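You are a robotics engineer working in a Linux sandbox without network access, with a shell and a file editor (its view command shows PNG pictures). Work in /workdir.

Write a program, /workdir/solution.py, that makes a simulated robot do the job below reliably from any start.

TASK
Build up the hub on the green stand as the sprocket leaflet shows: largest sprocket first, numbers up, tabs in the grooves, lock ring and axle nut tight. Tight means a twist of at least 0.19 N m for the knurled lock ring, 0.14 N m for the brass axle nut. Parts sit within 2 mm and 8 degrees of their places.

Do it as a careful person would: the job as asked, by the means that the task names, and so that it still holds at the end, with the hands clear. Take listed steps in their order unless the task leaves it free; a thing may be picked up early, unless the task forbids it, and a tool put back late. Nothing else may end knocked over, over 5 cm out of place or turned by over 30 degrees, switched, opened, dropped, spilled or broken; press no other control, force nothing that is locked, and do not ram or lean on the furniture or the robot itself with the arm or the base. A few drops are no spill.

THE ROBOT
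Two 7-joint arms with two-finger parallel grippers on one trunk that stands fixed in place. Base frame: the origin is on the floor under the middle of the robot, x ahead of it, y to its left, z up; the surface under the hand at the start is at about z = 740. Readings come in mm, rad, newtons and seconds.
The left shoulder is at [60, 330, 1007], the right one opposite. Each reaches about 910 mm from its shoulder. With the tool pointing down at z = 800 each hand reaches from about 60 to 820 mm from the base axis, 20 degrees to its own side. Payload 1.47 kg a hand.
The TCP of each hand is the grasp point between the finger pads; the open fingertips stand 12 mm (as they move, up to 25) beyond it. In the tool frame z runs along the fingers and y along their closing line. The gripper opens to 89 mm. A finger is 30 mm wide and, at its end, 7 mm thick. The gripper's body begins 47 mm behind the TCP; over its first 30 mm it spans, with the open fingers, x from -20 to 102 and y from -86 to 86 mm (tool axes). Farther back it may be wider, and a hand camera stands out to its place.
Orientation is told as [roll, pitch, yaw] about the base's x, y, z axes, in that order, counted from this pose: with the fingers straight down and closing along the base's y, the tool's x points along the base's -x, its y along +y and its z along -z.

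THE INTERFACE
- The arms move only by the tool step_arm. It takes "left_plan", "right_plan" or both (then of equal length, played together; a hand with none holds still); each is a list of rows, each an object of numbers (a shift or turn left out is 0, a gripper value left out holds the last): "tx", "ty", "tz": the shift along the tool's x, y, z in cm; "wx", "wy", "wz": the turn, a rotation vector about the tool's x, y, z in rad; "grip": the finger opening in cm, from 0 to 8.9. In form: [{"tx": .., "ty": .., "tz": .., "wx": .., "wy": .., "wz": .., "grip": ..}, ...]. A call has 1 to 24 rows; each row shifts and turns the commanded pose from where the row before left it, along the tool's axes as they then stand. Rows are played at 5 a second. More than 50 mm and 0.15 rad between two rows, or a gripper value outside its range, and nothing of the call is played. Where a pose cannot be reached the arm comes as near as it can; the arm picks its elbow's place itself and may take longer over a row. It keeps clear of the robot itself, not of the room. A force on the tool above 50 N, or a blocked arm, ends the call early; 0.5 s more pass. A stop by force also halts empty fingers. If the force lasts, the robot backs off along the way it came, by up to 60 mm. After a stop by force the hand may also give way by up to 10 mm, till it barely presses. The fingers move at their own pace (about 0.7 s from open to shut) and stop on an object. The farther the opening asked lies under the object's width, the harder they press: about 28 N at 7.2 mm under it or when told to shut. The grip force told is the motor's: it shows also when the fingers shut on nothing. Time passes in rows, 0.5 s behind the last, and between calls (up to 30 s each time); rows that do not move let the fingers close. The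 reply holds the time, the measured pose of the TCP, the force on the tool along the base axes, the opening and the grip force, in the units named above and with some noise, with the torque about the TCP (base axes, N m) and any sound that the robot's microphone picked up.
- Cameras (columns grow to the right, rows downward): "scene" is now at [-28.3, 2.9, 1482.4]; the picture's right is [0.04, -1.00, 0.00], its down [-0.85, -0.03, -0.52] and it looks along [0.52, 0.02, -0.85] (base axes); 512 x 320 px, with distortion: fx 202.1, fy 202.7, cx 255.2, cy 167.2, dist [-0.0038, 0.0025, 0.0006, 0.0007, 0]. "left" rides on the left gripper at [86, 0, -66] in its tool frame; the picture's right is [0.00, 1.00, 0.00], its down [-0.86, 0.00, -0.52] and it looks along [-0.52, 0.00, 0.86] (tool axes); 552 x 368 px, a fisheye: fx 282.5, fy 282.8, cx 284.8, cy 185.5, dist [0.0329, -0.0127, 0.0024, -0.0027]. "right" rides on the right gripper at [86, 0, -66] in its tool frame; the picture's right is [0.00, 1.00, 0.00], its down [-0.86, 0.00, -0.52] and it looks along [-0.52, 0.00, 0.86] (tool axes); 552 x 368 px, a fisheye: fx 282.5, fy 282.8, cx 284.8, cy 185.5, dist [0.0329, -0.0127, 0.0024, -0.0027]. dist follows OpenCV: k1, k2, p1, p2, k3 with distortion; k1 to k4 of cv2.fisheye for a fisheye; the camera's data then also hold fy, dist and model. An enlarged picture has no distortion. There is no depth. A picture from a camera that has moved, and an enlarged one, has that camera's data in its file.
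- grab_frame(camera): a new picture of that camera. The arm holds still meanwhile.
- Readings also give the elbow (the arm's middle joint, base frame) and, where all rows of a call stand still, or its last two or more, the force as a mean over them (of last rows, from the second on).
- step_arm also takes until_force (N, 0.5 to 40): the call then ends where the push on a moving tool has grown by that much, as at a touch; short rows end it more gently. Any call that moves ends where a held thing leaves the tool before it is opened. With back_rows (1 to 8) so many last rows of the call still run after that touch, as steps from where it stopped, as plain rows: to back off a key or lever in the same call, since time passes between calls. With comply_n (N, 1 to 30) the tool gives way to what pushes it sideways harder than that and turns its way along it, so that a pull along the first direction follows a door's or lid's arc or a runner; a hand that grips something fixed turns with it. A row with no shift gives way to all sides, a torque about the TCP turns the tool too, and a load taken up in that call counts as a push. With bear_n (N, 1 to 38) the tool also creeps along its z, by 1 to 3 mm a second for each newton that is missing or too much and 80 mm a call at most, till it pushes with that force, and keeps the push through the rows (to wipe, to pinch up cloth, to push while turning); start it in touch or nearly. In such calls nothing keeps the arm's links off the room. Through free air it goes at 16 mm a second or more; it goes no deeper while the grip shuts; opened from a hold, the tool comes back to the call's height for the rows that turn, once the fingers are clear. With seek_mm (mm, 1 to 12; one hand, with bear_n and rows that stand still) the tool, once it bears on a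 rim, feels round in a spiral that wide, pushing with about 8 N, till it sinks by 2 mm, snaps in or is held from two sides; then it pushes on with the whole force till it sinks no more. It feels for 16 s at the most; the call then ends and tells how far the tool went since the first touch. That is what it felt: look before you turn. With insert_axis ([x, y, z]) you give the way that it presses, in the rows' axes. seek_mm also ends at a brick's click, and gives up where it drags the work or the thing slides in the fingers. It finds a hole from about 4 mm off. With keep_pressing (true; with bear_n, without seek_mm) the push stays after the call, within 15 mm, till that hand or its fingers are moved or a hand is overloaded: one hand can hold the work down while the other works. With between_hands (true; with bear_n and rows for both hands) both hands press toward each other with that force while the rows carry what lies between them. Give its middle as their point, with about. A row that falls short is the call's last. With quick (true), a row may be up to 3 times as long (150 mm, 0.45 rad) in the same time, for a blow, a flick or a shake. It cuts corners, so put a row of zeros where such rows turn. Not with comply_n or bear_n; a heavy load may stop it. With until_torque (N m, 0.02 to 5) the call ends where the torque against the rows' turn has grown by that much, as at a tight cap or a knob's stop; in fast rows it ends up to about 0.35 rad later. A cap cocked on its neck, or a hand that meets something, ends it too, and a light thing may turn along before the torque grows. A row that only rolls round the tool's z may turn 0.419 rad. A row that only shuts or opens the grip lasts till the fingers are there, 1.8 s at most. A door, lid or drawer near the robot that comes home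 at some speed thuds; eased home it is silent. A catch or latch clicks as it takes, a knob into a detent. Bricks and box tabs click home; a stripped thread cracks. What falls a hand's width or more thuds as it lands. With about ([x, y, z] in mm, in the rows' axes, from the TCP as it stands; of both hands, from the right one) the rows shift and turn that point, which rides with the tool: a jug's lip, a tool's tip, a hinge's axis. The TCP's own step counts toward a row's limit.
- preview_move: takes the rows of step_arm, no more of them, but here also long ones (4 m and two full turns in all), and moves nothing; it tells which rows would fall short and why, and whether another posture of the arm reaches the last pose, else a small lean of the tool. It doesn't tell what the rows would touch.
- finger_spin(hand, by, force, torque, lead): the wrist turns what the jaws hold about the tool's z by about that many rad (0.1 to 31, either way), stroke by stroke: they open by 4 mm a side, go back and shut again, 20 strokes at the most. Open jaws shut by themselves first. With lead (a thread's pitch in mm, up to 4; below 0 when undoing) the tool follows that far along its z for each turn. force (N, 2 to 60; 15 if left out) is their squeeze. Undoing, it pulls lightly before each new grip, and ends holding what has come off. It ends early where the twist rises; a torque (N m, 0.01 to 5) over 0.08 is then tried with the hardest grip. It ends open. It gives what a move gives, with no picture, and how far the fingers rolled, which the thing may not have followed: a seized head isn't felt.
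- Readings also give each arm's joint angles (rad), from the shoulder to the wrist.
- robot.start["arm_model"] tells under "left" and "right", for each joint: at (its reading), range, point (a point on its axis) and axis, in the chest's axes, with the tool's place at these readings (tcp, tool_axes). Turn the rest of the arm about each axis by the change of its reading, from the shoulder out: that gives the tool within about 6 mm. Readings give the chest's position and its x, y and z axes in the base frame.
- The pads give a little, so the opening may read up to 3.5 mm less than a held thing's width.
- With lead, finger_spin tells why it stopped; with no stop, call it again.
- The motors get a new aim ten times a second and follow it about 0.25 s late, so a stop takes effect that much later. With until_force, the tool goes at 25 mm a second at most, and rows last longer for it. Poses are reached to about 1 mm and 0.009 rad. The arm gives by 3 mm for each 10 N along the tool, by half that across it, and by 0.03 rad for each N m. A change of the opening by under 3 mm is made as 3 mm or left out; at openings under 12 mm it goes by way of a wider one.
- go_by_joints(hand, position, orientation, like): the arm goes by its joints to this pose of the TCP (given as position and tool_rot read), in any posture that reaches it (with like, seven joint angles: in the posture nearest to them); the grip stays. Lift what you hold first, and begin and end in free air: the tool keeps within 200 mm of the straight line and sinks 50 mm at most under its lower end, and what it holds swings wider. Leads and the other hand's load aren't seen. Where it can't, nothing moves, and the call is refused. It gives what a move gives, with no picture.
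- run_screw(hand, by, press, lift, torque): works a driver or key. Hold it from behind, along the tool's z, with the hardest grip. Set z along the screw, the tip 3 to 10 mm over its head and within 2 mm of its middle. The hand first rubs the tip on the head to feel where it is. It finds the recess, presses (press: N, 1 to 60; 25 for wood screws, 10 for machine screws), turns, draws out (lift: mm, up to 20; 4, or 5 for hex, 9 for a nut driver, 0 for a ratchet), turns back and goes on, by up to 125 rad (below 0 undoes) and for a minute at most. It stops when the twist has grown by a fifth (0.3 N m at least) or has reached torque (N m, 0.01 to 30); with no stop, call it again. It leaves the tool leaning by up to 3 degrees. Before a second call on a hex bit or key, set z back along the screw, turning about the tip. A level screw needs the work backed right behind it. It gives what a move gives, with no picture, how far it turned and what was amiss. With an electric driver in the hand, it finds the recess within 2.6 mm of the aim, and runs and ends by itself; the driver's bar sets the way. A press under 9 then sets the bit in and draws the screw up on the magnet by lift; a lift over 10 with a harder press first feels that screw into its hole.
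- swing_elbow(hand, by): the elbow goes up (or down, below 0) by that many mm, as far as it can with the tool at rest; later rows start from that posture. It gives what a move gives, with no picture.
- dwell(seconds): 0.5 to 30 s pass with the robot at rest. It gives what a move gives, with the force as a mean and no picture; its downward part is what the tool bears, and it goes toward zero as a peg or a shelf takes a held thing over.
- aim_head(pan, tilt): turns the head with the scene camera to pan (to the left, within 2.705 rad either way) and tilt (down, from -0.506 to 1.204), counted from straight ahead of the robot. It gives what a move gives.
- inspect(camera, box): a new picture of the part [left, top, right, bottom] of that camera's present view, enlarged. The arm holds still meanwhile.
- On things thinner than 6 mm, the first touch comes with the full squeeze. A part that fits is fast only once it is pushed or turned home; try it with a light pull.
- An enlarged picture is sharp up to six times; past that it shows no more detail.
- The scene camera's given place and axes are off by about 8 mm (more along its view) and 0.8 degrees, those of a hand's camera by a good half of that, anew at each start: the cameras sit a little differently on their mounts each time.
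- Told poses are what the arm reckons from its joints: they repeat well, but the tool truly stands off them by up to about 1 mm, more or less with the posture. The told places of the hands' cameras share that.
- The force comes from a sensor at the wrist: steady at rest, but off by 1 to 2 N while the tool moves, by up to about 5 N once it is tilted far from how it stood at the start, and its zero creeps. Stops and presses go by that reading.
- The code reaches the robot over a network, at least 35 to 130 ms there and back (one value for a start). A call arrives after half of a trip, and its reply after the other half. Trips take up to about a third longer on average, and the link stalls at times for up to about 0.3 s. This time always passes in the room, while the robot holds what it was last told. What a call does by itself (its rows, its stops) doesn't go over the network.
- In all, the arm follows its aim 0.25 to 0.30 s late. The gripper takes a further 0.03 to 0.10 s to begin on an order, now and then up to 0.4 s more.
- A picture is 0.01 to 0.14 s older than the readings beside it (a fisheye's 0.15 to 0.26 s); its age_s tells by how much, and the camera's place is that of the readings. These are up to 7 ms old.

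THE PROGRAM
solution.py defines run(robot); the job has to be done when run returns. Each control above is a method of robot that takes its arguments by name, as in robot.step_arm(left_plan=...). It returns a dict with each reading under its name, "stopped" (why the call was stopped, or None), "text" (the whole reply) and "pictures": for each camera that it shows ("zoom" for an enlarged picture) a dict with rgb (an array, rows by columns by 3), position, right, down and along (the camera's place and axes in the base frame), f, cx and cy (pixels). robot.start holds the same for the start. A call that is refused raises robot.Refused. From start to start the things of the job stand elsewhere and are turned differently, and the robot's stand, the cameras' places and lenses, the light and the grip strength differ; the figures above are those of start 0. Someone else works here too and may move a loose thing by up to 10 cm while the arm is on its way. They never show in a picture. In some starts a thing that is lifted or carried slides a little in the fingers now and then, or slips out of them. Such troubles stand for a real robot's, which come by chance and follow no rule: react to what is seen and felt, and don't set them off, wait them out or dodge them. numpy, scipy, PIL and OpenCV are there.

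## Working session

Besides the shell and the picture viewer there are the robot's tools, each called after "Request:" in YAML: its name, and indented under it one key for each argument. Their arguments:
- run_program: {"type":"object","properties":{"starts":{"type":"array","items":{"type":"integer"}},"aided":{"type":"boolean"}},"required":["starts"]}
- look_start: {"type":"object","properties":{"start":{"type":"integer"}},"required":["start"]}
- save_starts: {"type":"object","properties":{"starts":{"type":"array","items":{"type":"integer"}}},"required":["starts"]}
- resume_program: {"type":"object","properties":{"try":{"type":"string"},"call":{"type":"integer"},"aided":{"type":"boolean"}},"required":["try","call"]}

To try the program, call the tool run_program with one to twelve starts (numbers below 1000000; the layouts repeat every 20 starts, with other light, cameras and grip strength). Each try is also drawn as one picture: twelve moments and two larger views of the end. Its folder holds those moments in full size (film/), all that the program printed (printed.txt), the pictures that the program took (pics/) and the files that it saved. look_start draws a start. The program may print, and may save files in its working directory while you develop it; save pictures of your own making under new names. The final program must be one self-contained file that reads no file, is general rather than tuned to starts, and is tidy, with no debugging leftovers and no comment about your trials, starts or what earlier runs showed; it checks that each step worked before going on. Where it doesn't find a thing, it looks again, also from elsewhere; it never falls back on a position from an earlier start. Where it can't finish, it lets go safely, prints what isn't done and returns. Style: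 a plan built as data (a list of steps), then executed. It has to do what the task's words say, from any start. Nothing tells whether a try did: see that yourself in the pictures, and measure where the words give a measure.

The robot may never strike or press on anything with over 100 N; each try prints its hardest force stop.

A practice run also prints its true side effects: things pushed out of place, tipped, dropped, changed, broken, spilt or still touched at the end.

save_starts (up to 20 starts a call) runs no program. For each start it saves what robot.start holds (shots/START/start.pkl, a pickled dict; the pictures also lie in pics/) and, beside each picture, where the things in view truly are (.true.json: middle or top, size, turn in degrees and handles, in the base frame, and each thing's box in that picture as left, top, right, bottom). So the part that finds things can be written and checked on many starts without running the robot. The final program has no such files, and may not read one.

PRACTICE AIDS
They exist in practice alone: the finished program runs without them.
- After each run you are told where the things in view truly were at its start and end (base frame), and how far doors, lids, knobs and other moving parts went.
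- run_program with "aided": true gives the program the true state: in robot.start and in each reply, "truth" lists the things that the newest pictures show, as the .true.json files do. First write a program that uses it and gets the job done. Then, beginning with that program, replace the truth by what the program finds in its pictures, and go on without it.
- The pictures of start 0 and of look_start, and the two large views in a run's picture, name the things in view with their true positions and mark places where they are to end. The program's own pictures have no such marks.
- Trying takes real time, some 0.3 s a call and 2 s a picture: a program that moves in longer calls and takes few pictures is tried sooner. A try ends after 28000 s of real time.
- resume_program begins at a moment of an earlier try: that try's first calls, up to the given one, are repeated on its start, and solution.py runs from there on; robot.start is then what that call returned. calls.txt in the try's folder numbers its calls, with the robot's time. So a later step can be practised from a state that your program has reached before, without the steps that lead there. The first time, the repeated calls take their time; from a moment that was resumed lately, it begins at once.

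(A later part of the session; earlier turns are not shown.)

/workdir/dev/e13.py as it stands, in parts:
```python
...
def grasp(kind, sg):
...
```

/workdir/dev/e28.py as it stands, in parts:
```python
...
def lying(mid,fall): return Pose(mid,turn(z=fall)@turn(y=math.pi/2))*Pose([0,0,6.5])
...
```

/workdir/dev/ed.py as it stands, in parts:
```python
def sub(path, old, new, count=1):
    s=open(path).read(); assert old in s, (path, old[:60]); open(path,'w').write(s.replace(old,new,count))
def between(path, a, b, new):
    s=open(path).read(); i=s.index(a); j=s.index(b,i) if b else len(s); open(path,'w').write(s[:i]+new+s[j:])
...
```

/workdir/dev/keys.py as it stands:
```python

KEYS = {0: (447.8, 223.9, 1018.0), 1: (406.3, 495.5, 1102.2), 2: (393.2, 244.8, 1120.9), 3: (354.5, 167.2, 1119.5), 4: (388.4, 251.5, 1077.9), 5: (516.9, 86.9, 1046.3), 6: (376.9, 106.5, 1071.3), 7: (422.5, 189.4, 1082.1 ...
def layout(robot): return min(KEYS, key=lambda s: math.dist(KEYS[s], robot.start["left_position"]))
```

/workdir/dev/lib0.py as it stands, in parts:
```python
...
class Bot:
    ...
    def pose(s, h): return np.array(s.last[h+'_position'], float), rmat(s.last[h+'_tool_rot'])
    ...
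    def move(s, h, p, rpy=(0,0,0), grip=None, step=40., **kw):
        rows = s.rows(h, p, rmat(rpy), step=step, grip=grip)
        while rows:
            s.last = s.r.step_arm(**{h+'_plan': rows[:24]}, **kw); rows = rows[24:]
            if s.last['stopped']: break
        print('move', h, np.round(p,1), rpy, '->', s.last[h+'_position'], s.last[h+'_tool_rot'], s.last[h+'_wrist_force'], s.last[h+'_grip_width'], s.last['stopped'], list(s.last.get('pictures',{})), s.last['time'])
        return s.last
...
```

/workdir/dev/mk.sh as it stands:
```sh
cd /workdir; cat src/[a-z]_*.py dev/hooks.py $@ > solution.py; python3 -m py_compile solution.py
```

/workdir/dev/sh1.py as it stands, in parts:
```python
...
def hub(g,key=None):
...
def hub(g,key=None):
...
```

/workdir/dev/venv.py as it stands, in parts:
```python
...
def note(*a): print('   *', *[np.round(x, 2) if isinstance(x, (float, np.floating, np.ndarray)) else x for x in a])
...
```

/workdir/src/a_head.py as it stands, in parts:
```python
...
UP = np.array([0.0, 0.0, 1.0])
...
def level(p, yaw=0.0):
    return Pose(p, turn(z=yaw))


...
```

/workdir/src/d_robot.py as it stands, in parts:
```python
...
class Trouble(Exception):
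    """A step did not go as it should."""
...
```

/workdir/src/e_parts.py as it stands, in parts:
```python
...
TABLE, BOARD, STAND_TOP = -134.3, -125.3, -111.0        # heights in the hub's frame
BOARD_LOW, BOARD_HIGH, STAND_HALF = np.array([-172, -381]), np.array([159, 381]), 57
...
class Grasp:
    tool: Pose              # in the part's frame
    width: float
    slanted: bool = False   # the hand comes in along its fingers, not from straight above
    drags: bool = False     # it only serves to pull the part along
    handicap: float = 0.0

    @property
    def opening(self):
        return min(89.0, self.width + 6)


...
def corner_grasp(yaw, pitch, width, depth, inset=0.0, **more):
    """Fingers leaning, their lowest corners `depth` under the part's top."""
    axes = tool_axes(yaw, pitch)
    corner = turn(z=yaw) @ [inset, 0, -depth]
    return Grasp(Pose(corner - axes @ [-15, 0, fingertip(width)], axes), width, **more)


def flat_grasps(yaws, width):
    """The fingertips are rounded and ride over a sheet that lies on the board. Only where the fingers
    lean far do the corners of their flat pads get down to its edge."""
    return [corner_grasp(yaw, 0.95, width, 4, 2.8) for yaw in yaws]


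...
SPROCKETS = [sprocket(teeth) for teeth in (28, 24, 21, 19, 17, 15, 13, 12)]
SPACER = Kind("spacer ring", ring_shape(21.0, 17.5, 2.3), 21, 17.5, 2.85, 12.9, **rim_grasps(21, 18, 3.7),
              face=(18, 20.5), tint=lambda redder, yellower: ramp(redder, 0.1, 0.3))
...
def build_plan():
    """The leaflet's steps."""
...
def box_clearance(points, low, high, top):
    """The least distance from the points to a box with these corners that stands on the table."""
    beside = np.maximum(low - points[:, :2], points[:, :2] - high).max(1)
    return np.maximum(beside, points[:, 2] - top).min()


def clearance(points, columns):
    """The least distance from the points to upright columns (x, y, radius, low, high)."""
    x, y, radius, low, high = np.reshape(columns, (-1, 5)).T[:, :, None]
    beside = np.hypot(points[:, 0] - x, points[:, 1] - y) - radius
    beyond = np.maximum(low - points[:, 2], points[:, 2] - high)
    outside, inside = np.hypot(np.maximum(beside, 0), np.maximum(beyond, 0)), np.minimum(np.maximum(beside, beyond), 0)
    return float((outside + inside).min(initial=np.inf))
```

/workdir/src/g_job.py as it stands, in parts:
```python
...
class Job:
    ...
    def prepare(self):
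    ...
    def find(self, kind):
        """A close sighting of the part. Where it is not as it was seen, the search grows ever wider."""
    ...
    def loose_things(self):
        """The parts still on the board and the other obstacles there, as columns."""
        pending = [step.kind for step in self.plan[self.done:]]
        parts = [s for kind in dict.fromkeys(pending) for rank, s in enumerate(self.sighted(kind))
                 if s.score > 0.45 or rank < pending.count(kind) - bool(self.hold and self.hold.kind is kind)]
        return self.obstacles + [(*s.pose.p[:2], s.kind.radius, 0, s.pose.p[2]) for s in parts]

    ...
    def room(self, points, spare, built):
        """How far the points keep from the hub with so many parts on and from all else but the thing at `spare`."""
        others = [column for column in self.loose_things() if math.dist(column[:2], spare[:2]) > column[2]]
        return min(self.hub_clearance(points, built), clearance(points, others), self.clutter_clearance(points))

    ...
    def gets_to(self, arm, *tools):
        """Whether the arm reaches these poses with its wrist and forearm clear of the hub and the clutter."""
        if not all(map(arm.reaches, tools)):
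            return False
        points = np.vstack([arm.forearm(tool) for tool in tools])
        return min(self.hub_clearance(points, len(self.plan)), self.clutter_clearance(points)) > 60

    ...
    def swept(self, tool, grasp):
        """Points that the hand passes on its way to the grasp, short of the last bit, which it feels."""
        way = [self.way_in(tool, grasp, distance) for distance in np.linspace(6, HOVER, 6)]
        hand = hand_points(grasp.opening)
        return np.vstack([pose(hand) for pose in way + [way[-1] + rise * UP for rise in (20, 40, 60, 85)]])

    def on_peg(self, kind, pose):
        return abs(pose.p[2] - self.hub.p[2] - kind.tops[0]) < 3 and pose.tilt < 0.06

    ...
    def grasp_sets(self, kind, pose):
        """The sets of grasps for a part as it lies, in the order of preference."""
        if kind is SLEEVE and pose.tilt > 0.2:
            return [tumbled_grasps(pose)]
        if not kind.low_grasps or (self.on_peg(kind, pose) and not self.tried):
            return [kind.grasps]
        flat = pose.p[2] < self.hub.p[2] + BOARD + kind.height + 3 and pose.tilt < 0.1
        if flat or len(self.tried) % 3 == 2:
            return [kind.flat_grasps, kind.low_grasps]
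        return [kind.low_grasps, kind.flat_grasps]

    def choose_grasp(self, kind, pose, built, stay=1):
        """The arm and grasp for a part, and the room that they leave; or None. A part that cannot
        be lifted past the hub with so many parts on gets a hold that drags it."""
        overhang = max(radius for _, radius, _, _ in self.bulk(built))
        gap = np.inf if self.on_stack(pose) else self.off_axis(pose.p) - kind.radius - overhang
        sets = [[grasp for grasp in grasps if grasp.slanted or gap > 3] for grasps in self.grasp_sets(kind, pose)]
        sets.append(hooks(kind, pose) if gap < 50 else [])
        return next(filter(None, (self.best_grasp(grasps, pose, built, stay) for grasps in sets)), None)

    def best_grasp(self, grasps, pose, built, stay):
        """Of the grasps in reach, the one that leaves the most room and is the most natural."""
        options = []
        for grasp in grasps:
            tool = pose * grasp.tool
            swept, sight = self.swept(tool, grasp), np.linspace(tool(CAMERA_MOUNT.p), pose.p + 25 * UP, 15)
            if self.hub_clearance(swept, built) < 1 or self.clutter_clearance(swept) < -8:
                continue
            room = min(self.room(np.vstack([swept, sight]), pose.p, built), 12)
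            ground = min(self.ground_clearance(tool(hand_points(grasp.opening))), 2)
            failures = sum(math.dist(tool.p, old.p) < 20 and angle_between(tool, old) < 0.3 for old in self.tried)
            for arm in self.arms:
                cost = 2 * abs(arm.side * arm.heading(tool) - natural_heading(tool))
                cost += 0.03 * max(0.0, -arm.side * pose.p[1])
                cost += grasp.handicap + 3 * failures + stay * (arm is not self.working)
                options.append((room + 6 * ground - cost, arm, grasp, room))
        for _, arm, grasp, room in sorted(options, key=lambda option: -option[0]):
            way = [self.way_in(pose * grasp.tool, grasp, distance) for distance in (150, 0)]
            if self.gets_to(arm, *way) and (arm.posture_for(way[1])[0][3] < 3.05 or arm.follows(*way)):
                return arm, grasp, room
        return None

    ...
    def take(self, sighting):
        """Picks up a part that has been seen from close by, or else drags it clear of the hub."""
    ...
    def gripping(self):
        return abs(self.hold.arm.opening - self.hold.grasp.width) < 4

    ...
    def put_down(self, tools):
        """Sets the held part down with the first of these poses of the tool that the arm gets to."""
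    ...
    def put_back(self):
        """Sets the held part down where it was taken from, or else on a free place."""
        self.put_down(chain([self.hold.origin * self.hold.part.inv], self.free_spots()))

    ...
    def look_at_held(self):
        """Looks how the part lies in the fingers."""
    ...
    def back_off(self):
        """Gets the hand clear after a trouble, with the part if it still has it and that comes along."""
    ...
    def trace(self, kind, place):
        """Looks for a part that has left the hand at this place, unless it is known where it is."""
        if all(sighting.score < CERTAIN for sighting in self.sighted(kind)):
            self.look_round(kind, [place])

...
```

```bash
cd /workdir; grep -h "EXP" runs/047_start2/log.txt runs/047_start403/log.txt | grep "0.24,\|pitch': 0.3" | sed 's/   \* EXP //' | sort | cut -c1-150; grep -h "EXP" runs/054_start0/log.txt runs/054_start7/log.txt | awk '$5!=8' | cut -c9-100; grep -h "EXP" runs/048_start0/log.txt | grep "{}\|0.21}" | sed 's/   \* EXP //' | sort | cut -c1-150;  grep -h "EXP" runs/048_start2/log.txt | grep "{}\|0.21}" | sed 's/   \* EXP //' | sort | cut -c1-150; grep -h "\* P y0\|\* P other\|\* P y-14" runs/050_start0/log.txt | cut -c1-50 | head -48
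```

```text
12 {'pitch': 0.24, 'squeeze': 0.3, 'gap': 3.5} held 0 [-1.64  0.1  -0.   -0.22  0.44  2.2   0.5   1.   -0.41 -0.66  0.  ]
12 {'pitch': 0.24, 'squeeze': 0.3, 'gap': 3.5} held 1 [-1.72  0.    0.   -0.76  0.44  2.4   0.5   0.8  -0.46 -0.66  0.1 ]
12 {'pitch': 0.24, 'squeeze': 0.3, 'gap': 3.5} held 1 [-1.75  0.    0.   -0.37  0.44  2.7   0.4   0.9   0.01 -0.66  0.1 ]
12 {'pitch': 0.3, 'squeeze': 1} held 0 [-1.59 -0.2  -0.19 -0.68 -1.66  0.1   3.    1.1  -0.09]
12 {'pitch': 0.3, 'squeeze': 1} held 0 [-1.69  0.6   0.19  0.01 -1.36  0.1   2.7   1.3  -0.84]
12 {'pitch': 0.3, 'squeeze': 1} held 0 [-1.72 -0.1   0.19 -0.68 -1.66  0.1   2.7   1.5  -1.11]
15 {'pitch': 0.24, 'squeeze': 0.3, 'gap': 3.5} held 0 [-1.66 -0.1   0.19 -0.25  0.21  1.1   0.5   1.3  -0.28]
15 {'pitch': 0.24, 'squeeze': 0.3, 'gap': 3.5} held 0 [-1.73 -0.2   0.1   0.02  0.21  2.9   0.4   1.    0.29  0.21  2.  ]
15 {'pitch': 0.24, 'squeeze': 0.3, 'gap': 3.5} held 0 [-1.93 -0.1   0.    0.06  0.21  0.9   0.7   1.   -0.33]
15 {'pitch': 0.24, 'squeeze': 0.3, 'gap': 3.5} held 0 [-1.95  0.3   0.    0.05  0.21  0.8   0.8   1.7  -0.39]
15 {'pitch': 0.3, 'squeeze': 1} held 0 [-1.75 -0.2  -0.38  0.1  -0.99  0.    3.4   1.    0.25]
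15 {'pitch': 0.3, 'squeeze': 1} held 0 [-1.82  0.2   0.38 -0.21 -0.99  0.1   3.2   1.4   0.05]
15 {'pitch': 0.3, 'squeeze': 1} held 0 [-1.82  0.3   0.19 -0.66  0.21 27.1   1.7   0.3  -0.32 -0.99  0.  ]
15 {'pitch': 0.3, 'squeeze': 1} held 0 [-1.89  0.1  -0.19 -0.26 -0.49  0.2   3.    0.6   0.56]
 0.95 2.0 0.2 in  [ 2.7 -0.5  0.4  0.   0.  -0.5  0.1]
 0.95 2.0 2 in  [ 2.4 -1.3  0.7  0.2  1.2 -2.1  0.2]
 0.95 2.8 0.2 in  [ 2.47  0.3   2.6   0.   -0.3   0.3   2.1 ]
 0.95 2.8 2 in  [ 2.57 -1.    2.1  -0.8  -0.1  -1.    2.7 ]
 0.95 2.0 0.2 in  [ 1.4 -0.2  0.   0.  -0.1 -0.2  0.1]
 0.95 2.0 2 in  [ 1.6 -2.4  0.2 -1.2  0.4 -2.4  0.1]
 1.1 2.0 0.2 in  [ 1.75  0.5   0.1   0.   -0.2   0.5   0.  ]
 1.1 2.0 2 in  [ 2.15 -1.8   1.6   0.    0.1  -1.8   1.3 ]
 1.1 2.8 0.2 in  [2.72 0.5  0.3  0.1  0.5  0.5  1.  ]
 1.1 2.8 2 in  [ 2.21 -1.1   2.6  -0.5  -0.3  -1.1   2.6 ]
 1.1 2.0 0.2 in  [2.27 0.5  0.3  0.   0.2  0.1  0.1 ]
 1.1 2.0 2 in  [ 2.04 -1.8   1.5   0.1  -0.9  -1.8   1.2 ]
 1.1 2.8 0.2 in  [ 2.46  0.1   0.1   0.   -0.1   0.1   0.2 ]
 1.1 2.8 2 in  [ 2.27 -1.1   0.9  -0.3   0.2  -2.2   0.1 ]
 0.75 2.0 0.2 in  [2.19 0.5  0.5  0.   0.4  0.1  0.1 ]
 0.75 2.0 2 in  [ 2.49 -1.8   2.1   0.   -0.5  -2.6   0.  ]
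 0.75 2.8 0.2 in  [2.19 0.8  1.3  0.5  0.4  0.5  0.1 ]
 0.75 2.8 2 in  [ 2.69 -0.7   3.8  -0.5   0.6  -0.7  27.3 ]
17 {'pitch': 0.21} held 0 [-0.97 -0.3   0.   -1.18 -0.2  17.6   2.3   6.   -0.74 -1.    0.2 ]
17 {'pitch': 0.21} held 0 [-1.75  0.5   0.39 -0.36 -0.2  17.1   2.    4.1   0.58 -2.1   0.  ]
17 {'pitch': 0.21} held 0 [-1.91  0.4  -0.   -0.34 -2.1   0.4   3.4   2.1   0.54]
17 {'pitch': 0.21} held 0 [-2.11  0.5  -0.2  -0.22  0.3  17.8   2.    4.6  -0.32 -2.1   0.1 ]
17 {'pitch': 0.21} held 0 [-2.13  0.5   0.   -0.99  0.3  16.7   2.3   3.3  -1.07 -1.8   0.  ]
17 {'pitch': 0.21} held 0 [-2.31  0.   -0.2  -0.1  -0.5  17.6   2.5   4.   -0.69 -2.4   0.1 ]
17 {'pitch': 0.21} held 0 [-2.32  0.3   0.   -0.99 -2.1   0.2   3.8   1.8  -0.27]
17 {'pitch': 0.21} held 1 [-1.99  0.1   0.   -0.77  0.3  16.9   2.    4.4  -0.42 -2.1   0.  ]
17 {} held 0 [-1.86  0.4   0.   -0.48 -2.1   0.5   3.4   1.5  -0.9 ]
17 {} held 0 [-1.9   0.2  -0.3  -0.35 -1.3   0.    2.8   1.7  -0.54]
17 {} held 0 [-1.98  0.5  -0.2  -1.07  7.5   0.7   1.    2.1   0.01]
17 {} held 0 [-2.16  0.6  -0.2  -0.75 -1.8   0.4   3.7   0.3  -1.24]
17 {} held 0 [-2.35  0.3  -0.   -0.32 -2.1   0.6   4.    1.8  -0.18]
17 {} held 0 [-2.4   0.5  -0.2  -0.66  0.3  17.5   2.3   4.7  -1.61 -1.3   0.1 ]
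17 {} held 1 [-1.83  3.5   0.    0.07  0.3  17.8   0.2   5.   -0.76 -2.4   0.1 ]
15 {'pitch': 0.21} held 0 [-1.73  0.4   0.   -0.26 -2.69  0.    3.3   1.9   0.62]
15 {'pitch': 0.21} held 0 [-1.93  0.    0.    0.24 -0.29 17.8   1.7   2.5   0.45 -1.69  0.1 ]
15 {'pitch': 0.21} held 0 [-1.98  0.2   0.    0.16  0.21 17.5   1.7   3.7   0.06 -2.19  0.  ]
15 {'pitch': 0.21} held 0 [-2.    0.2   0.2   0.43  0.21 16.3   1.9   3.2  -0.42 -3.39  0.  ]
15 {'pitch': 0.21} held 0 [-2.12  0.2   0.1   0.28  0.21 16.6   1.8   3.    1.53 -1.69  0.  ]
15 {'pitch': 0.21} held 1 [-1.99  0.1   0.2  -0.27  0.21 16.4   1.5   3.9  -1.14 -1.69  0.1 ]
15 {'pitch': 0.21} held 2 [-2.    0.3   0.   -0.35  0.21 17.4   1.8   2.1  -0.44  0.21 17.5 ]
15 {} held 0 [-1.81  0.    0.2   0.2  -2.19  0.4   3.4   1.3  -0.14]
15 {} held 0 [-1.83 -0.1   0.   -0.31  0.21 16.9   1.5   4.    0.45 -2.19  0.  ]
15 {} held 0 [-1.91  0.6   0.   -0.45 -2.69  0.4   3.7   1.2  -0.29]
15 {} held 0 [-1.93 -0.3  -0.2  -0.15 -0.29 16.5   1.6   3.6  -0.32 -2.69  0.1 ]
15 {} held 0 [-1.99  0.2  -0.    0.   -0.99  0.    3.3   1.4  -0.84]
15 {} held 0 [-2.08  0.1  -0.2   0.25  0.21 18.5   1.8   4.2  -1.22 -1.69  0.1 ]
15 {} held 0 [-2.08 -0.3   0.    0.25 -1.49  0.    3.    1.5   0.89]
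   * P y0 0 [-0.28 -6.11 -6.2 ] [0.  0.3 0.1]
   * P y0 0 [-0.08 -5.3  -6.3 ] [0.  0.5 0.1]
   * P y0 0 [-0.08 -4.71 -6.1 ] [0.3 0.1 0.1]
   * P y0 1 [ 0.09 -4.81 -3.37] [ 0.3 -0.1  0.1]
   * P y0 1 [ 0.29 -4.53 -2.06] [0.5 0.3 0.4]
   * P y0 1 [-0.3  -3.7  -0.78] [0.8 0.5 0.3]
   * P y0 1 [-0.1  -4.2  -1.37] [0.7 0.6 0.4]
   * P y0 1 [-0.4  -3.   -0.28] [0.4 0.6 0.3]
   * P y0 1 [-0.3  -3.1  -0.18] [0.4 0.4 0.3]
   * P y0 1 [-0.5  -1.7   0.12] [0.  0.1 0.4]
   * P y0 1 [ 0.3  -2.1   0.12] [ 0.3  0.6 -0.1]
   * P y0 1 [-0.39 -1.1  -0.08] [0.3 0.2 0.3]
   * P y0 1 [ 0.01  0.1  -0.09] [ 0.7  0.7 -0.2]
   * P y0 1 [0.81 0.6  0.21] [0.1 0.1 0.2]
   * P y0 1 [-0.48  1.81  0.18] [0.5 0.2 0.4]
   * P y0 1 [0.52 3.21 0.29] [0.5 0.5 0.6]
   * P y0 1 [-0.07  5.01  0.4 ] [0.3 0.5 0.1]
   * P y0 1 [-0.07  6.48  0.13] [0.4 0.5 0. ]
   * P y0 1 [-0.27  6.88  0.43] [0.1 0.4 0.2]
   * P y0 1 [-0.26  8.28  0.13] [0.3 0.2 0. ]
   * P y0 1 [0.63 7.78 0.23] [0.4 0.4 0.2]
   * P y0 1 [-0.67  7.68  0.33] [0.2 0.5 0. ]
   * P y0 1 [0.73 8.08 0.53] [ 0.3  0.6 -0.1]
   * P y0 1 [0.64 8.98 0.03] [0.2 0.  0.3]
   * P y0 1 [ 0.34  9.58 -0.07] [ 0.  -0.1  0.6]
   * P y0 1 [0.14 9.28 0.03] [0.2 0.3 0.2]
   * P y0 1 [-0.07 10.38 -0.57] [0.4 0.1 0.1]
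   * P y0 1 [-0.47 10.28 -0.67] [0.5 0.1 0.2]
   * P y0 1 [-0.57 11.18 -1.76] [ 0.3 -0.2  0. ]
   * P y0 1 [-0.47 11.39 -2.06] [-0.2  0.2  0.1]
   * P y0 1 [-0.24 11.84 -2.19] [0.1 0.2 0. ]
   * P y0 0 [ 0.18 12.56 -5.5 ] [ 0.3  0.2 -0.3]
   * P y0 0 [ 0.58 12.65 -5.4 ] [0.2 0.2 0.1]
   * P y0 0 [ 0.58 13.48 -6.83] [0.  0.5 0.1]
   * P y-14 0 [-14.28  -5.73  -6.5 ] [0.  0.1 0.4]
   * P y-14 0 [-14.38  -5.23  -5.1 ] [0.3 0.5 0.1]
   * P y-14 0 [-14.08  -4.83  -6.3 ] [0.4 0.4 0.3]
   * P y-14 1 [-13.75  -4.67  -2.43] [0.5 0.7 0.2]
   * P y-14 1 [-13.91  -4.82  -2.63] [1.2 0.6 0.5]
   * P y-14 1 [-13.88  -3.89  -1.03] [0.6 0.3 0.2]
   * P y-14 1 [-13.88  -3.79  -1.23] [ 0.8  0.4 -0
   * P y-14 1 [-13.68  -3.59  -1.13] [1.1 0.8 0.6]
   * P y-14 1 [-14.29  -2.7    0.07] [0.5 0.4 0.3]
   * P y-14 1 [-14.39  -2.4    0.07] [0.4 0.7 0.2]
   * P other 0 [ 0.17 -6.03 -5.53] [ 0.3  0.4 -0.2
   * P other 0 [-0.03 -5.63 -5.43] [0.4 0.4 0.2]
   * P other 0 [-0.13 -4.93 -6.23] [0.6 0.4 0.1]
   * P other 1 [-0.13 -4.63 -2.63] [0.2 0.1 0.2]
```

```bash
cd /workdir; ls runs/045_start403; cat runs/045_start403/printed.txt; tail -32 runs/045_start403/calls.txt | cut -c1-170; python3 dev/drops.py 051 600; cat /tmp/chk2.py
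```

```text
calls.txt
film.png
printed.txt
solution.py
trying again: the part slipped out of the left hand
trying again: the part slipped out of the right hand
trying again: the fingers did not close on the 12-tooth sprocket as they should
trying again: the right arm did not get there: it fell short
trying again: the fingers did not close on the 12-tooth sprocket as they should
trying again: the fingers did not close on the 12-tooth sprocket as they should
trying again: the part slipped out of the right hand
trying again: the part slipped out of the right hand
trying again: the part slipped out of the right hand
trying again: the fingers did not close on the 12-tooth sprocket as they should
trying again: the fingers did not close on the 12-tooth sprocket as they should
trying again: the 12-tooth sprocket slipped out
trying again: the part slipped out of the right hand
trying again: the fingers did not close on the 12-tooth sprocket as they should
giving up: the 12-tooth sprocket did not get home
not fitted: 12-tooth sprocket, lock ring, sleeve, axle nut
654 1186.4 s preview_move
655 1190.0 s step_arm
656 1192.6 s step_arm
657 1192.7 s inspect
658 1194.3 s step_arm
659 1196.8 s step_arm
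660 1198.2 s step_arm
661 1199.8 s step_arm
662 1201.2 s step_arm
663 1202.1 s preview_move
664 1205.5 s step_arm
665 1208.0 s step_arm
666 1209.3 s step_arm
667 1210.1 s step_arm
668 1210.2 s preview_move
669 1214.2 s step_arm
670 1214.2 s inspect
671 1225.2 s preview_move
672 1228.2 s step_arm
673 1228.2 s inspect
674 1231.5 s preview_move
675 1232.9 s step_arm
676 1235.5 s step_arm
677 1235.5 s inspect
678 1237.2 s step_arm
679 1239.7 s step_arm
680 1241.1 s step_arm
681 1242.9 s step_arm
682 1248.3 s step_arm
683 1251.7 s step_arm
684 1251.7 s preview_move
685 1255.1 s step_arm
## 051_start0
1 28T FAIL: !slipped out! L(751,.01,.90) Gl1.9r6REV C(1,-2) !slipped out! L(751,.00,.91) Gl2.0r6REV C(2,-2) !slipped out! L(751,.00,.88) Gr-1.1r-4REV !fingers do not get! L(751,.00,.89) Gr-1.1r-5REV !fingers do not get! L(751,.00,.89) Gr-1.1r-5REV !fingers do not get! L(751,.00,.89) Gr-1.1r-5REV !fi
## 051_start7
0 12T FAIL: !slipped out! S(37,0.9) S(38,0.9) Gl1.6r13 C(0,1) !is not seen in! !is not seen in! !there is no free! !there is no free! !there is no free! !there is no free! !there is no free! !there is no free! !there is no free! !there is no free! !there is no free! !there is no free! !there is no f
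src=open('/tmp/chk.py').read(); exec(src[:src.index("if __name__")])
rng=np.random.default_rng(0); import collections
for k in (0,1,3,5,7,9,11,15):
    c=collections.Counter(); rooms=[]; t0=time.time(); bad=[]
    for n in range(24):
        hx,hy=[(400,-47),(400,53),(450,-97),(450,3),(500,-97),(550,53)][n%6]
        job,poses=mk(hx,hy,k); kind=job.plan[k].kind; job.arms[0].follows=job.arms[1].follows=lambda *a: True
        job.obstacles.append((*poses[k].p[:2],24,0,poses[k].p[2])); job.sightings.pop(0); job.tried.append(poses[k])
        for _ in range(5000):
            p=job.hub([rng.uniform(-172,159),rng.normal(0,140),BOARD+2]); q=job.hub.inv(p)
            if abs(q[1])<381 and clearance(p[None],job.loose_things())>kind.radius-4 and box_clearance(q[None],-STAND_HALF,STAND_HALF,STAND_TOP)>kind.radius*.8: break
        pose=level(p,rng.uniform(0,6.28)); ch=job.choose_grasp(kind,pose,k)
        if not ch: c['none']+=1; bad.append(('none',q[:2].round())); continue
        arm,g,room=ch; t='hook' if g.drags else 'steep' if g.tool.R[2,2]>-0.6 else 'low'; c[t]+=1
        if t=='low': bad.append(('low',q[:2].round()))
        if t=='steep':
            rooms.append(round(room)); job.hold=Hold(arm,kind,g,g.tool.inv,pose,False)
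            try: job.choose_turn()
            except Trouble: c['nohub']+=1
    print(kind.name[:8],dict(c),sorted(rooms)[:6],bad,round(time.time()-t0))
```

```bash
cd /workdir; cat dev/ed.py; python3 - <<'E'
exec(open('/workdir/dev/ed.py').read())
sub(P,'''    handicap: float = 0.0
''','''    handicap: float = 0.0
    needs: float = -np.inf  # the least room with which it is worth a try
''')
sub(P,'''    return [corner_grasp(yaw, 0.95, width, 4, 2.8) for yaw in yaws]
''','''    return [corner_grasp(yaw, pitch, width, 4, 2.8, handicap=60 * (1.12 - pitch), needs=5)
            for pitch in (1.12, 1.0) for yaw in yaws]
''')
between(G,'''        flat = pose.p[2] < self.hub.p[2] + BOARD + kind.height + 3''','''    def choose_grasp''','''        if pose.p[2] > self.hub.p[2] + BOARD + kind.height + 2:
            return [kind.low_grasps]
        sets = [kind.flat_grasps, kind.low_grasps]
        return sets if len(self.tried) % 2 == (kind is not SPACER) else sets[::-1]

''')
sub(G,'''            ground = min(''','''            if room < grasp.needs:
                continue
            ground = min(''')
E
sed -n 333,378p src/g_job.py; timeout 550 python3 /tmp/chk2.py
```

```text
def sub(path, old, new, count=1):
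    s=open(path).read(); assert old in s, (path, old[:60]); open(path,'w').write(s.replace(old,new,count))
def between(path, a, b, new):
    s=open(path).read(); i=s.index(a); j=s.index(b,i) if b else len(s); open(path,'w').write(s[:i]+new+s[j:])
A,B,C,R,P,F,G=['/workdir/src/'+n for n in ('a_head.py','b_shapes.py','c_vision.py','d_robot.py','e_parts.py','f_find.py','g_job.py')]
        return pose.p[2] > self.hub.p[2] + SHOULDER - 20

    def grasp_sets(self, kind, pose):
        """The sets of grasps for a part as it lies, in the order of preference."""
        if kind is SLEEVE and pose.tilt > 0.2:
            return [tumbled_grasps(pose)]
        if not kind.low_grasps or (self.on_peg(kind, pose) and not self.tried):
            return [kind.grasps]
        if pose.p[2] > self.hub.p[2] + BOARD + kind.height + 2:
            return [kind.low_grasps]
        sets = [kind.flat_grasps, kind.low_grasps]
        return sets if len(self.tried) % 2 == (kind is not SPACER) else sets[::-1]

    def choose_grasp(self, kind, pose, built, stay=1):
        """The arm and grasp for a part, and the room that they leave; or None. A part that cannot
        be lifted past the hub with so many parts on gets a hold that drags it."""
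        overhang = max(radius for _, radius, _, _ in self.bulk(built))
        gap = np.inf if self.on_stack(pose) else self.off_axis(pose.p) - kind.radius - overhang
        sets = [[grasp for grasp in grasps if grasp.slanted or gap > 3] for grasps in self.grasp_sets(kind, pose)]
        sets.append(hooks(kind, pose) if gap < 50 else [])
        return next(filter(None, (self.best_grasp(grasps, pose, built, stay) for grasps in sets)), None)

    def best_grasp(self, grasps, pose, built, stay):
        """Of the grasps in reach, the one that leaves the most room and is the most natural."""
        options = []
        for grasp in grasps:
            tool = pose * grasp.tool
            swept, sight = self.swept(tool, grasp), np.linspace(tool(CAMERA_MOUNT.p), pose.p + 25 * UP, 15)
            if self.hub_clearance(swept, built) < 1 or self.clutter_clearance(swept) < -8:
                continue
            room = min(self.room(np.vstack([swept, sight]), pose.p, built), 12)
            if room < grasp.needs:
                continue
            ground = min(self.ground_clearance(tool(hand_points(grasp.opening))), 2)
            failures = sum(math.dist(tool.p, old.p) < 20 and angle_between(tool, old) < 0.3 for old in self.tried)
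            for arm in self.arms:
                cost = 2 * abs(arm.side * arm.heading(tool) - natural_heading(tool))
                cost += 0.03 * max(0.0, -arm.side * pose.p[1])
                cost += grasp.handicap + 3 * failures + stay * (arm is not self.working)
                options.append((room + 6 * ground - cost, arm, grasp, room))
        for _, arm, grasp, room in sorted(options, key=lambda option: -option[0]):
            way = [self.way_in(pose * grasp.tool, grasp, distance) for distance in (150, 0)]
            if self.gets_to(arm, *way) and (arm.posture_for(way[1])[0][3] < 3.05 or arm.follows(*way)):
                return arm, grasp, room
        return None

spoke gu {'low': 11, 'steep': 9, 'none': 4} [6, 6, 7, 9, 10, 10] [('low', array([112., -31.])), ('low', array([153., -64.])), ('low', array([109.,  48.])), ('low', array([140.,  -2.])), ('low', array([120.,  12.])), ('low', array([145., -21.])), ('low', array([130., -27.])), ('none', array([157., -45.])), ('low', array([134., -35.])), ('none', array([156.,  51.])), ('none', array([150.,  76.])), ('low', array([140.,  20.])), ('low', array([150., -30.])), ('none', array([159.,  57.])), ('low', array([138., -36.]))] 13
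28-tooth {'hook': 13, 'none': 2, 'low': 8, 'steep': 1} [10] [('none', array([155., 119.])), ('none', array([156., -84.])), ('low', array([130., -55.])), ('low', array([128.,  -2.])), ('low', array([139., -74.])), ('low', array([147., -38.])), ('low', array([139.,   8.])), ('low', array([129., -33.])), ('low', array([149., -76.])), ('low', array([137., -82.]))] 23
24-tooth {'steep': 9, 'low': 9, 'hook': 4, 'none': 2} [7, 8, 8, 10, 11, 11] [('low', array([142., -52.])), ('none', array([155., 172.])), ('low', array([146.,  91.])), ('low', array([153.,  20.])), ('low', array([148., -62.])), ('low', array([133., -42.])), ('low', array([138.,  96.])), ('low', array([151., -29.])), ('low', array([158.,  76.])), ('low', array([126.,  -2.])), ('none', array([ 149., -272.]))] 19
21-tooth {'low': 15, 'none': 2, 'steep': 5, 'hook': 2} [5, 8, 10, 12, 12] [('low', array([128., -38.])), ('none', array([158.,  93.])), ('low', array([127., -54.])), ('low', array([122., -73.])), ('low', array([142.,  16.])), ('low', array([158., 200.])), ('low', array([132., 104.])), ('none', array([156., 280.])), ('low', array([ 149., -105.])), ('low', array([126.,  -9.])), ('low', array([133., 114.])), ('low', array([153., 138.])), ('low', array([131.,  73.])), ('low', array([154.,  71.])), ('low', array([128.,  33.])), ('low', array([137.,  57.])), ('low', array([146., -81.]))] 30
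19-tooth {'steep': 15, 'low': 5, 'none': 2, 'hook': 2} [6, 6, 6, 6, 7, 8] [('low', array([129., -47.])), ('none', array([ 149., -141.])), ('low', array([125., -26.])), ('none', array([154., 258.])), ('low', array([107.,  28.])), ('low', array([108.,  48.])), ('low', array([ 142., -138.]))] 24
17-tooth {'steep': 17, 'low': 6, 'hook': 1} [5, 5, 6, 6, 6, 7] [('low', array([ 139., -108.])), ('low', array([150.,  -2.])), ('low', array([149., 108.])), ('low', array([117., -18.])), ('low', array([148.,  26.])), ('low', array([139.,  45.]))] 46
15-tooth {'steep': 13, 'hook': 2, 'low': 7, 'none': 2} [6, 9, 9, 9, 10, 10] [('low', array([113.,   1.])), ('low', array([130.,  43.])), ('none', array([151., -75.])), ('low', array([111., -31.])), ('low', array([141., -11.])), ('low', array([137., -84.])), ('low', array([-76., 245.])), ('low', array([-53., -94.])), ('none', array([157., 185.]))] 66
12-tooth {'steep': 18, 'hook': 2, 'low': 4} [5, 5, 5, 5, 6, 6] [('low', array([151.,  78.])), ('low', array([128.,  35.])), ('low', array([137., -39.])), ('low', array([128.,  41.]))] 65
```

```bash
cd /workdir; cat > dev/t20.py <<'E'

def subplan(kinds):
    full, plan = build_plan(), []
    for kind in kinds:
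        step = [s for s in full if s.kind is kind][0]; full.remove(step)
        plan.append(step)
    return plan + full

def lay_random(job, rng):
    hold = job.hold; kind, arm = hold.kind, hold.arm; lying = hold.origin
    for _ in range(4000):
        q = np.array([rng.uniform(-150, 115), rng.normal(0, 140), BOARD + kind.height]); p = job.bench(q)
        if abs(q[1]) > 340 or clearance((p - UP)[None], job.loose_things()) < kind.radius + 1: continue
        if box_clearance(q[None], -STAND_HALF, STAND_HALF, STAND_TOP) < kind.radius + 2: continue
        pose = level(p, lying.yaw + rng.uniform(-1.5, 1.5))
        tool = pose * hold.part.inv; swept = job.swept(tool, hold.grasp)
        if job.room(swept, [0, 0], job.done) > 3 and job.gets_to(arm, tool, tool + 150 * UP) and job.best_grasp(kind.flat_grasps[:len(kind.flat_grasps) // 2], pose, 0, 1):
            note('LAY', kind.name, q); job.put_down([tool]); return True
    note('NOLAY')

Job.grasp_sets = lambda self, kind, pose: [kind.grasps] if self.on_peg(kind, pose) else [kind.flat_grasps, kind.low_grasps]
Job.with_side_told = lambda self, s: s

def run(robot):
    K = {k.corners: k for k in SPROCKETS}; L = layout(robot); t0 = _time.time()
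    kind = K[{3: 12, 2: 15, 7: 13, 0: 17, 5: 19}.get(L, 12)]
    job = Job(robot, subplan([kind])); job.prepare()
    rng = np.random.default_rng(L)
    job.take(job.find(kind)); lay_random(job, rng)
    while _time.time() - t0 < 16 * 60:
        try:
            job.tried[:] = job.tried[-1:]
            job.take(job.find(kind)); hold = job.hold; arm = hold.arm
            pitch = math.acos(-hold.grasp.tool.R[2, 2]); w = [arm.opening - hold.grasp.width]
            up = arm.aim + 60 * UP
            arm.move(up, *[up + [0, 25 * s, 10 * s] for s in (1, -1) * 6], up, step=30); w.append(arm.opening - hold.grasp.width)
            job.link('dwell', seconds=8); w.append(arm.opening - hold.grasp.width)
            job.look_at_held()
            note('EXP', kind.name, pitch, np.array(w))
            if not job.gripping(): raise Trouble('late slip')
            job.put_back()
        except Trouble as e:
            note('TROUBLE', e); job.back_off()
            if isinstance(e, Missing): return
            job.trace(kind, job.working.pose.p)
E
sh dev/mk.sh dev/keys.py dev/t20.py
```

```text
(no output)
```

Request:
run_program:
  starts: [0,4]
  aided: true

```text
start 0: the program ran to its end; ended at 851 s after 387 calls; force stops 0; side effects: none; picture: runs/056_start0/film.png
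truly, at the start (base frame, mm): spoke guard middle [518.0, 270.0, 762.0], turned -90.0 degrees; twenty-eight-tooth sprocket middle [522.0, 120.0, 762.0], turned -90.0 degrees; spacer ring middle [302.0, 181.0, 760.0], turned -90.0 degrees; twenty-four-tooth sprocket middle [525.0, -340.0, 762.0], turned -90.0 degrees; spacer ring middle [308.0, 111.0, 760.0], turned -90.0 degrees; twenty-one-tooth sprocket middle [360.0, 265.0, 762.0], turned -90.0 degrees; spacer ring middle [308.0, 41.0, 760.0], turned -90.0 degrees; nineteen-tooth sprocket middle [535.0, -210.0, 762.0], turned -90.0 degrees; spacer ring middle [308.0, -123.0, 760.0], turned -90.0 degrees; seventeen-tooth sprocket middle [395.0, 139.0, 762.0], turned -90.0 degrees; spacer ring middle [315.0, -191.0, 760.0], turned -90.0 degrees; fifteen-tooth sprocket middle [435.0, -191.0, 762.0], turned -90.0 degrees; spacer ring middle [318.0, -259.0, 760.0], turned -90.0 degrees; thirteen-tooth sprocket middle [312.0, -41.0, 762.0], turned -90.0 degrees; spacer ring middle [330.0, -327.0, 760.0], turned -90.0 degrees; twelve-tooth sprocket middle [418.0, -286.0, 762.0], turned -90.0 degrees
truly, at the end (base frame, mm): spoke guard middle [523.0, 281.0, 763.0], turned -85.0 degrees; twenty-eight-tooth sprocket middle [522.0, 120.0, 762.0], turned -90.0 degrees; spacer ring middle [302.0, 181.0, 760.0], turned -90.0 degrees; twenty-four-tooth sprocket middle [525.0, -340.0, 762.0], turned -90.0 degrees; spacer ring middle [308.0, 111.0, 760.0], turned -90.0 degrees; twenty-one-tooth sprocket middle [360.0, 266.0, 762.0], turned -94.0 degrees; spacer ring middle [308.0, 41.0, 760.0], turned -90.0 degrees; nineteen-tooth sprocket middle [535.0, -210.0, 762.0], turned -90.0 degrees; spacer ring middle [308.0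, -123.0, 760.0], turned -90.0 degrees; seventeen-tooth sprocket middle [431.0, 207.0, 750.0], turned -50.0 degrees; spacer ring middle [315.0, -191.0, 760.0], turned -90.0 degrees; fifteen-tooth sprocket middle [435.0, -191.0, 762.0], turned -90.0 degrees; spacer ring middle [318.0, -259.0, 760.0], turned -90.0 degrees; thirteen-tooth sprocket middle [313.0, -42.0, 763.0], turned -90.0 degrees; spacer ring middle [330.0, -327.0, 760.0], turned -90.0 degrees; twelve-tooth sprocket middle [418.0, -286.0, 762.0], turned -90.0 degrees

start 4: the program crashed; ended at 359 s after 182 calls; force stops 0; side effects: cs is still touched; picture: runs/056_start4/film.png
truly, at the start (base frame, mm): spoke guard middle [618.0, 370.0, 762.0], turned -90.0 degrees; twenty-eight-tooth sprocket middle [622.0, 220.0, 762.0], turned -90.0 degrees; spacer ring middle [402.0, 282.0, 760.0], turned -90.0 degrees; twenty-four-tooth sprocket middle [625.0, -240.0, 762.0], turned -90.0 degrees; spacer ring middle [408.0, 212.0, 760.0], turned -90.0 degrees; twenty-one-tooth sprocket middle [460.0, 365.0, 762.0], turned -90.0 degrees; spacer ring middle [408.0, 142.0, 760.0], turned -90.0 degrees; nineteen-tooth sprocket middle [635.0, -110.0, 762.0], turned -90.0 degrees; spacer ring middle [408.0, -22.0, 760.0], turned -90.0 degrees; seventeen-tooth sprocket middle [495.0, 239.0, 762.0], turned -90.0 degrees; spacer ring middle [415.0, -90.0, 760.0], turned -90.0 degrees; fifteen-tooth sprocket middle [535.0, -91.0, 762.0], turned -90.0 degrees; spacer ring middle [418.0, -158.0, 760.0], turned -90.0 degrees; thirteen-tooth sprocket middle [412.0, 59.0, 762.0], turned -90.0 degrees; spacer ring middle [430.0, -226.0, 760.0], turned -90.0 degrees; twelve-tooth sprocket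 middle [518.0, -186.0, 762.0], turned -90.0 degrees
truly, at the end (base frame, mm): spoke guard middle [618.0, 370.0, 762.0], turned -90.0 degrees; twenty-eight-tooth sprocket middle [622.0, 220.0, 762.0], turned -90.0 degrees; spacer ring middle [402.0, 282.0, 760.0], turned -90.0 degrees; twenty-four-tooth sprocket middle [625.0, -240.0, 762.0], turned -90.0 degrees; spacer ring middle [408.0, 212.0, 760.0], turned -90.0 degrees; twenty-one-tooth sprocket middle [460.0, 365.0, 762.0], turned -90.0 degrees; spacer ring middle [408.0, 142.0, 760.0], turned -90.0 degrees; nineteen-tooth sprocket middle [635.0, -110.0, 762.0], turned -90.0 degrees; spacer ring middle [408.0, -22.0, 760.0], turned -90.0 degrees; seventeen-tooth sprocket middle [496.0, 240.0, 762.0], turned -83.0 degrees; spacer ring middle [415.0, -90.0, 760.0], turned -90.0 degrees; fifteen-tooth sprocket middle [535.0, -91.0, 762.0], turned -90.0 degrees; spacer ring middle [418.0, -158.0, 760.0], turned -90.0 degrees; thirteen-tooth sprocket middle [412.0, 59.0, 762.0], turned -90.0 degrees; spacer ring middle [430.0, -226.0, 760.0], turned -90.0 degrees; twelve-tooth sprocket middle [491.0, 177.0, 1006.0], turned -150.0 degrees
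Traceback (most recent call last):
  File "solution.py", line 2000, in run
    job.look_at_held()
    ~~~~~~~~~~~~~~~~^^
  File "solution.py", line 1648, in look_at_held
    raise Trouble(f"the {kind.name} is not seen in the fingers")
<run_path>.Trouble: the 12-tooth sprocket is not seen in the fingers

During handling of the above exception, another exception occurred:

Traceback (most recent call last):
  File "solution.py", line 454, in __call__
    reply = getattr(self.robot, control)(**arguments)
Refused: it found no way there; nothing moved

During handling of the above exception, another exception occurred:

Traceback (most recent call last):
  File "solution.py", line 2007, in run
    job.trace(kind, job.working.pose.p)
    ~~~~~~~~~^^^^^^^^^^^^^^^^^^^^^^^^^^
  File "solution.py", line 1857, in trace
    self.look_round(kind, [place])
    ~~~~~~~~~~~~~~~^^^^^^^^^^^^^^^
  File "solution.py", line 1219, in look_round
    views = self.view_of(place, 140)
  File "solution.py", line 1171, in view_of
    self.travel(arm, tool, opening=89)
    ~~~~~~~~~~~^^^^^^^^^^^^^^^^^^^^^^^
  File "solution.py", line 1088, in travel
    arm.unfold()
    ~~~~~~~~~~^^
  File "solution.py", line 638, in unfold
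    self.link("go_by_joints", hand=self.name, position=self.parking.p.tolist(),
    ~~~~~~~~~^^^^^^^^^^^^^^^^^^^^^^^^^^^^^^^^^^^^^^^^^^^^^^^^^^^^^^^^^^^^^^^^^^
  File "solution.py", line 1925, in _logged
    try: r = _call(self, control, **a)
             ~~~~~^^^^^^^^^^^^^^^^^^^^
  File "solution.py", line 456, in __call__
    raise Trouble(f"{control} was refused: {refusal}")
<run_path>.Trouble: go_by_joints was refused: it found no way there; nothing moved
```

```bash
cd /workdir; for r in runs/056_start*; do echo $r; grep -h "EXP\|TROUBLE\|LAY\|\* closed\|\* grasp\|\* held" $r/log.txt | cut -c6-110; done
```

```text
runs/056_start0
grasp left 1.4 [ 0.    0.   12.24] 22.53 
closed 0.39 0.3 [ 0.  -0.3  0.1]
LAY 17-tooth sprocket [  -5.38  246.93 -123.3 ]
grasp left 4.16 [-10.18   0.    18.51] 9.74 
TROUBLE the fingers do not get down to the 17-tooth sprocket
grasp left 3.12 [-14.36  -0.    13.79] 4.88 
closed 1.38 -10.1 [ 0.2  1.6 11.6]
TROUBLE the fingers did not close on the 17-tooth sprocket as they should
grasp left 2.55 [-14.36   0.    13.79] 1.17 
closed 1.85 -5.0 [-0.3  0.3  1.6]
TROUBLE the fingers did not close on the 17-tooth sprocket as they should
grasp left 3.23 [-14.36  -0.    13.79] 9.72 
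closed 0.72 0.3 [-0.2  0.1  5.4]
TROUBLE the part slipped out of the left hand
grasp right -3.79 [-10.12   0.    17.93] 6.77 
closed 0.58 -4.0 [0.1 0.9 5.3]
TROUBLE the fingers did not close on the 17-tooth sprocket as they should
grasp right -0.86 [-14.36  -0.    13.79] 11.72 
closed -0.25 0.3 [ 0.  -0.4  5.1]
held [-0.58 -0.73  0.97] [ 0.04  0.13 -0.08] 0.87
EXP 17-tooth sprocket 0.16 [0.3 0.3 0.3]
grasp right -1.22 [-14.36  -0.    13.79] 9.51 
closed 0.52 0.3 [1.1 1.7 4.5]
held [0.27 1.68 0.58] [-0.06  0.21  0.1 ] 0.9
EXP 17-tooth sprocket 0.16 [0.3 0.3 0.3]
grasp right -0.87 [-14.36  -0.    13.79] 11.47 
closed 1.09 0.3 [-1.2 -3.5  9.7]
held [ 0.44 -0.18  0.24] [ 0.12  0.11 -0.22] 0.89
EXP 17-tooth sprocket 0.16 [0.3 0.3 0.3]
TROUBLE the 17-tooth sprocket slipped out
grasp right -1.19 [-10.12   0.    17.93] 8.26 
closed 1.78 -3.4 [0.8 0.  3.3]
TROUBLE the part slipped out of the right hand
grasp left 2.14 [-10.18  -0.    18.51] 11.37 
closed -0.0 -2.9 [0.2 0.3 0.8]
held [-1.43 -0.76  4.66] [-0.51 15.95  2.14] 0.32
TROUBLE the 17-tooth sprocket is not seen in the fingers
grasp left 1.72 [-10.18   0.    18.51] 15.88 
closed -0.27 -2.4 [-0.1  0.3  0.7]
TROUBLE the 17-tooth sprocket slipped out
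grasp left 1.6 [-10.18   0.    18.51] 14.79 
closed -0.22 -3.4 [-0.4  0.   0.9]
held [-0.11 -0.74  4.55] [-1.23 13.55  3.16] 0.39
EXP 17-tooth sprocket 1.12 [-3.4 -3.4 -3.4]
TROUBLE the 17-tooth sprocket slipped out
grasp left 1.92 [-10.18   0.    18.51] 19.79 
closed -0.26 -7.7 [0.1 0.3 0.5]
TROUBLE the fingers did not close on the 17-tooth sprocket as they should
grasp left 4.18 [-10.18   0.    18.51] 8.08 
closed 2.02 -8.2 [-0.2  1.6  2.3]
TROUBLE the fingers did not close on the 17-tooth sprocket as they should
grasp left 5.24 [-14.36  -0.    13.79] 11.68 
closed 0.59 0.3 [-0.3 -0.7  6. ]
held [-4.82  2.11 -3.33] [-0.01 17.18 -0.07] 0.19
TROUBLE the 17-tooth sprocket is not seen in the fingers
grasp left 2.6 [-14.36   0.    13.79] 1.57 
closed -0.02 -2.9 [ 1.  -0.9  4.9]
TROUBLE the 17-tooth sprocket slipped out
TROUBLE the right arm cannot get there
grasp left 2.45 [-14.36   0.    13.79] 3.45 
closed 0.19 0.3 [-0.1  0.8  4.6]
held [ 0.18 -1.39  0.41] [-0.14  0.13 -0.15] 0.85
EXP 17-tooth sprocket 0.16 [0.3 0.3 0.3]
runs/056_start4
grasp right -1.74 [ 0.    0.   17.94] 31.36 
closed -0.08 0.44 [ 0.2 -0.3  0. ]
LAY 12-tooth sprocket [ -49.06  114.62 -123.3 ]
grasp left 1.24 [-10.12  -0.    22.34] 10.07 
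closed -0.08 -1.96 [-1.5  1.3  3.1]
held [-0.74  0.52  3.52] [-3.96  5.42 -0.21] 0.53
EXP 12-tooth sprocket 1.0 [-1.96 -1.96 -1.96]
grasp left 1.57 [-10.18   0.    22.92] 6.21 
closed -0.07 -1.96 [ 1.8 -0.5  2.5]
held [ 0.99 -0.27  1.87] [ 4.26  1.08 -0.16] 0.87
EXP 12-tooth sprocket 1.12 [-1.96 -1.96 -1.96]
grasp left 1.23 [-10.18   0.    22.92] 6.69 
closed 0.11 -1.96 [-1.2  1.5  3.1]
held [-0.65  0.42  1.77] [-0.41 25.28  2.23] 0.44
EXP 12-tooth sprocket 1.12 [-1.96 -1.96 -1.96]
TROUBLE the part slipped out of the left hand
grasp left 4.03 [-10.18  -0.    22.92] 8.82 
closed 0.08 -1.56 [ 0.9 -0.2  3.2]
held [0.37 0.29 2.72] [-1.14  1.37 -2.96] 0.38
EXP 12-tooth sprocket 1.12 [-1.96 -2.36 -2.36]
grasp left 3.91 [-10.18  -0.    22.92] 12.28 
closed 0.08 -1.56 [ 1.1 -1.4  3.4]
held [-4.74  1.02  4.78] [-5.49 18.27 -5.32] 0.33
TROUBLE the 12-tooth sprocket is not seen in the fingers
```

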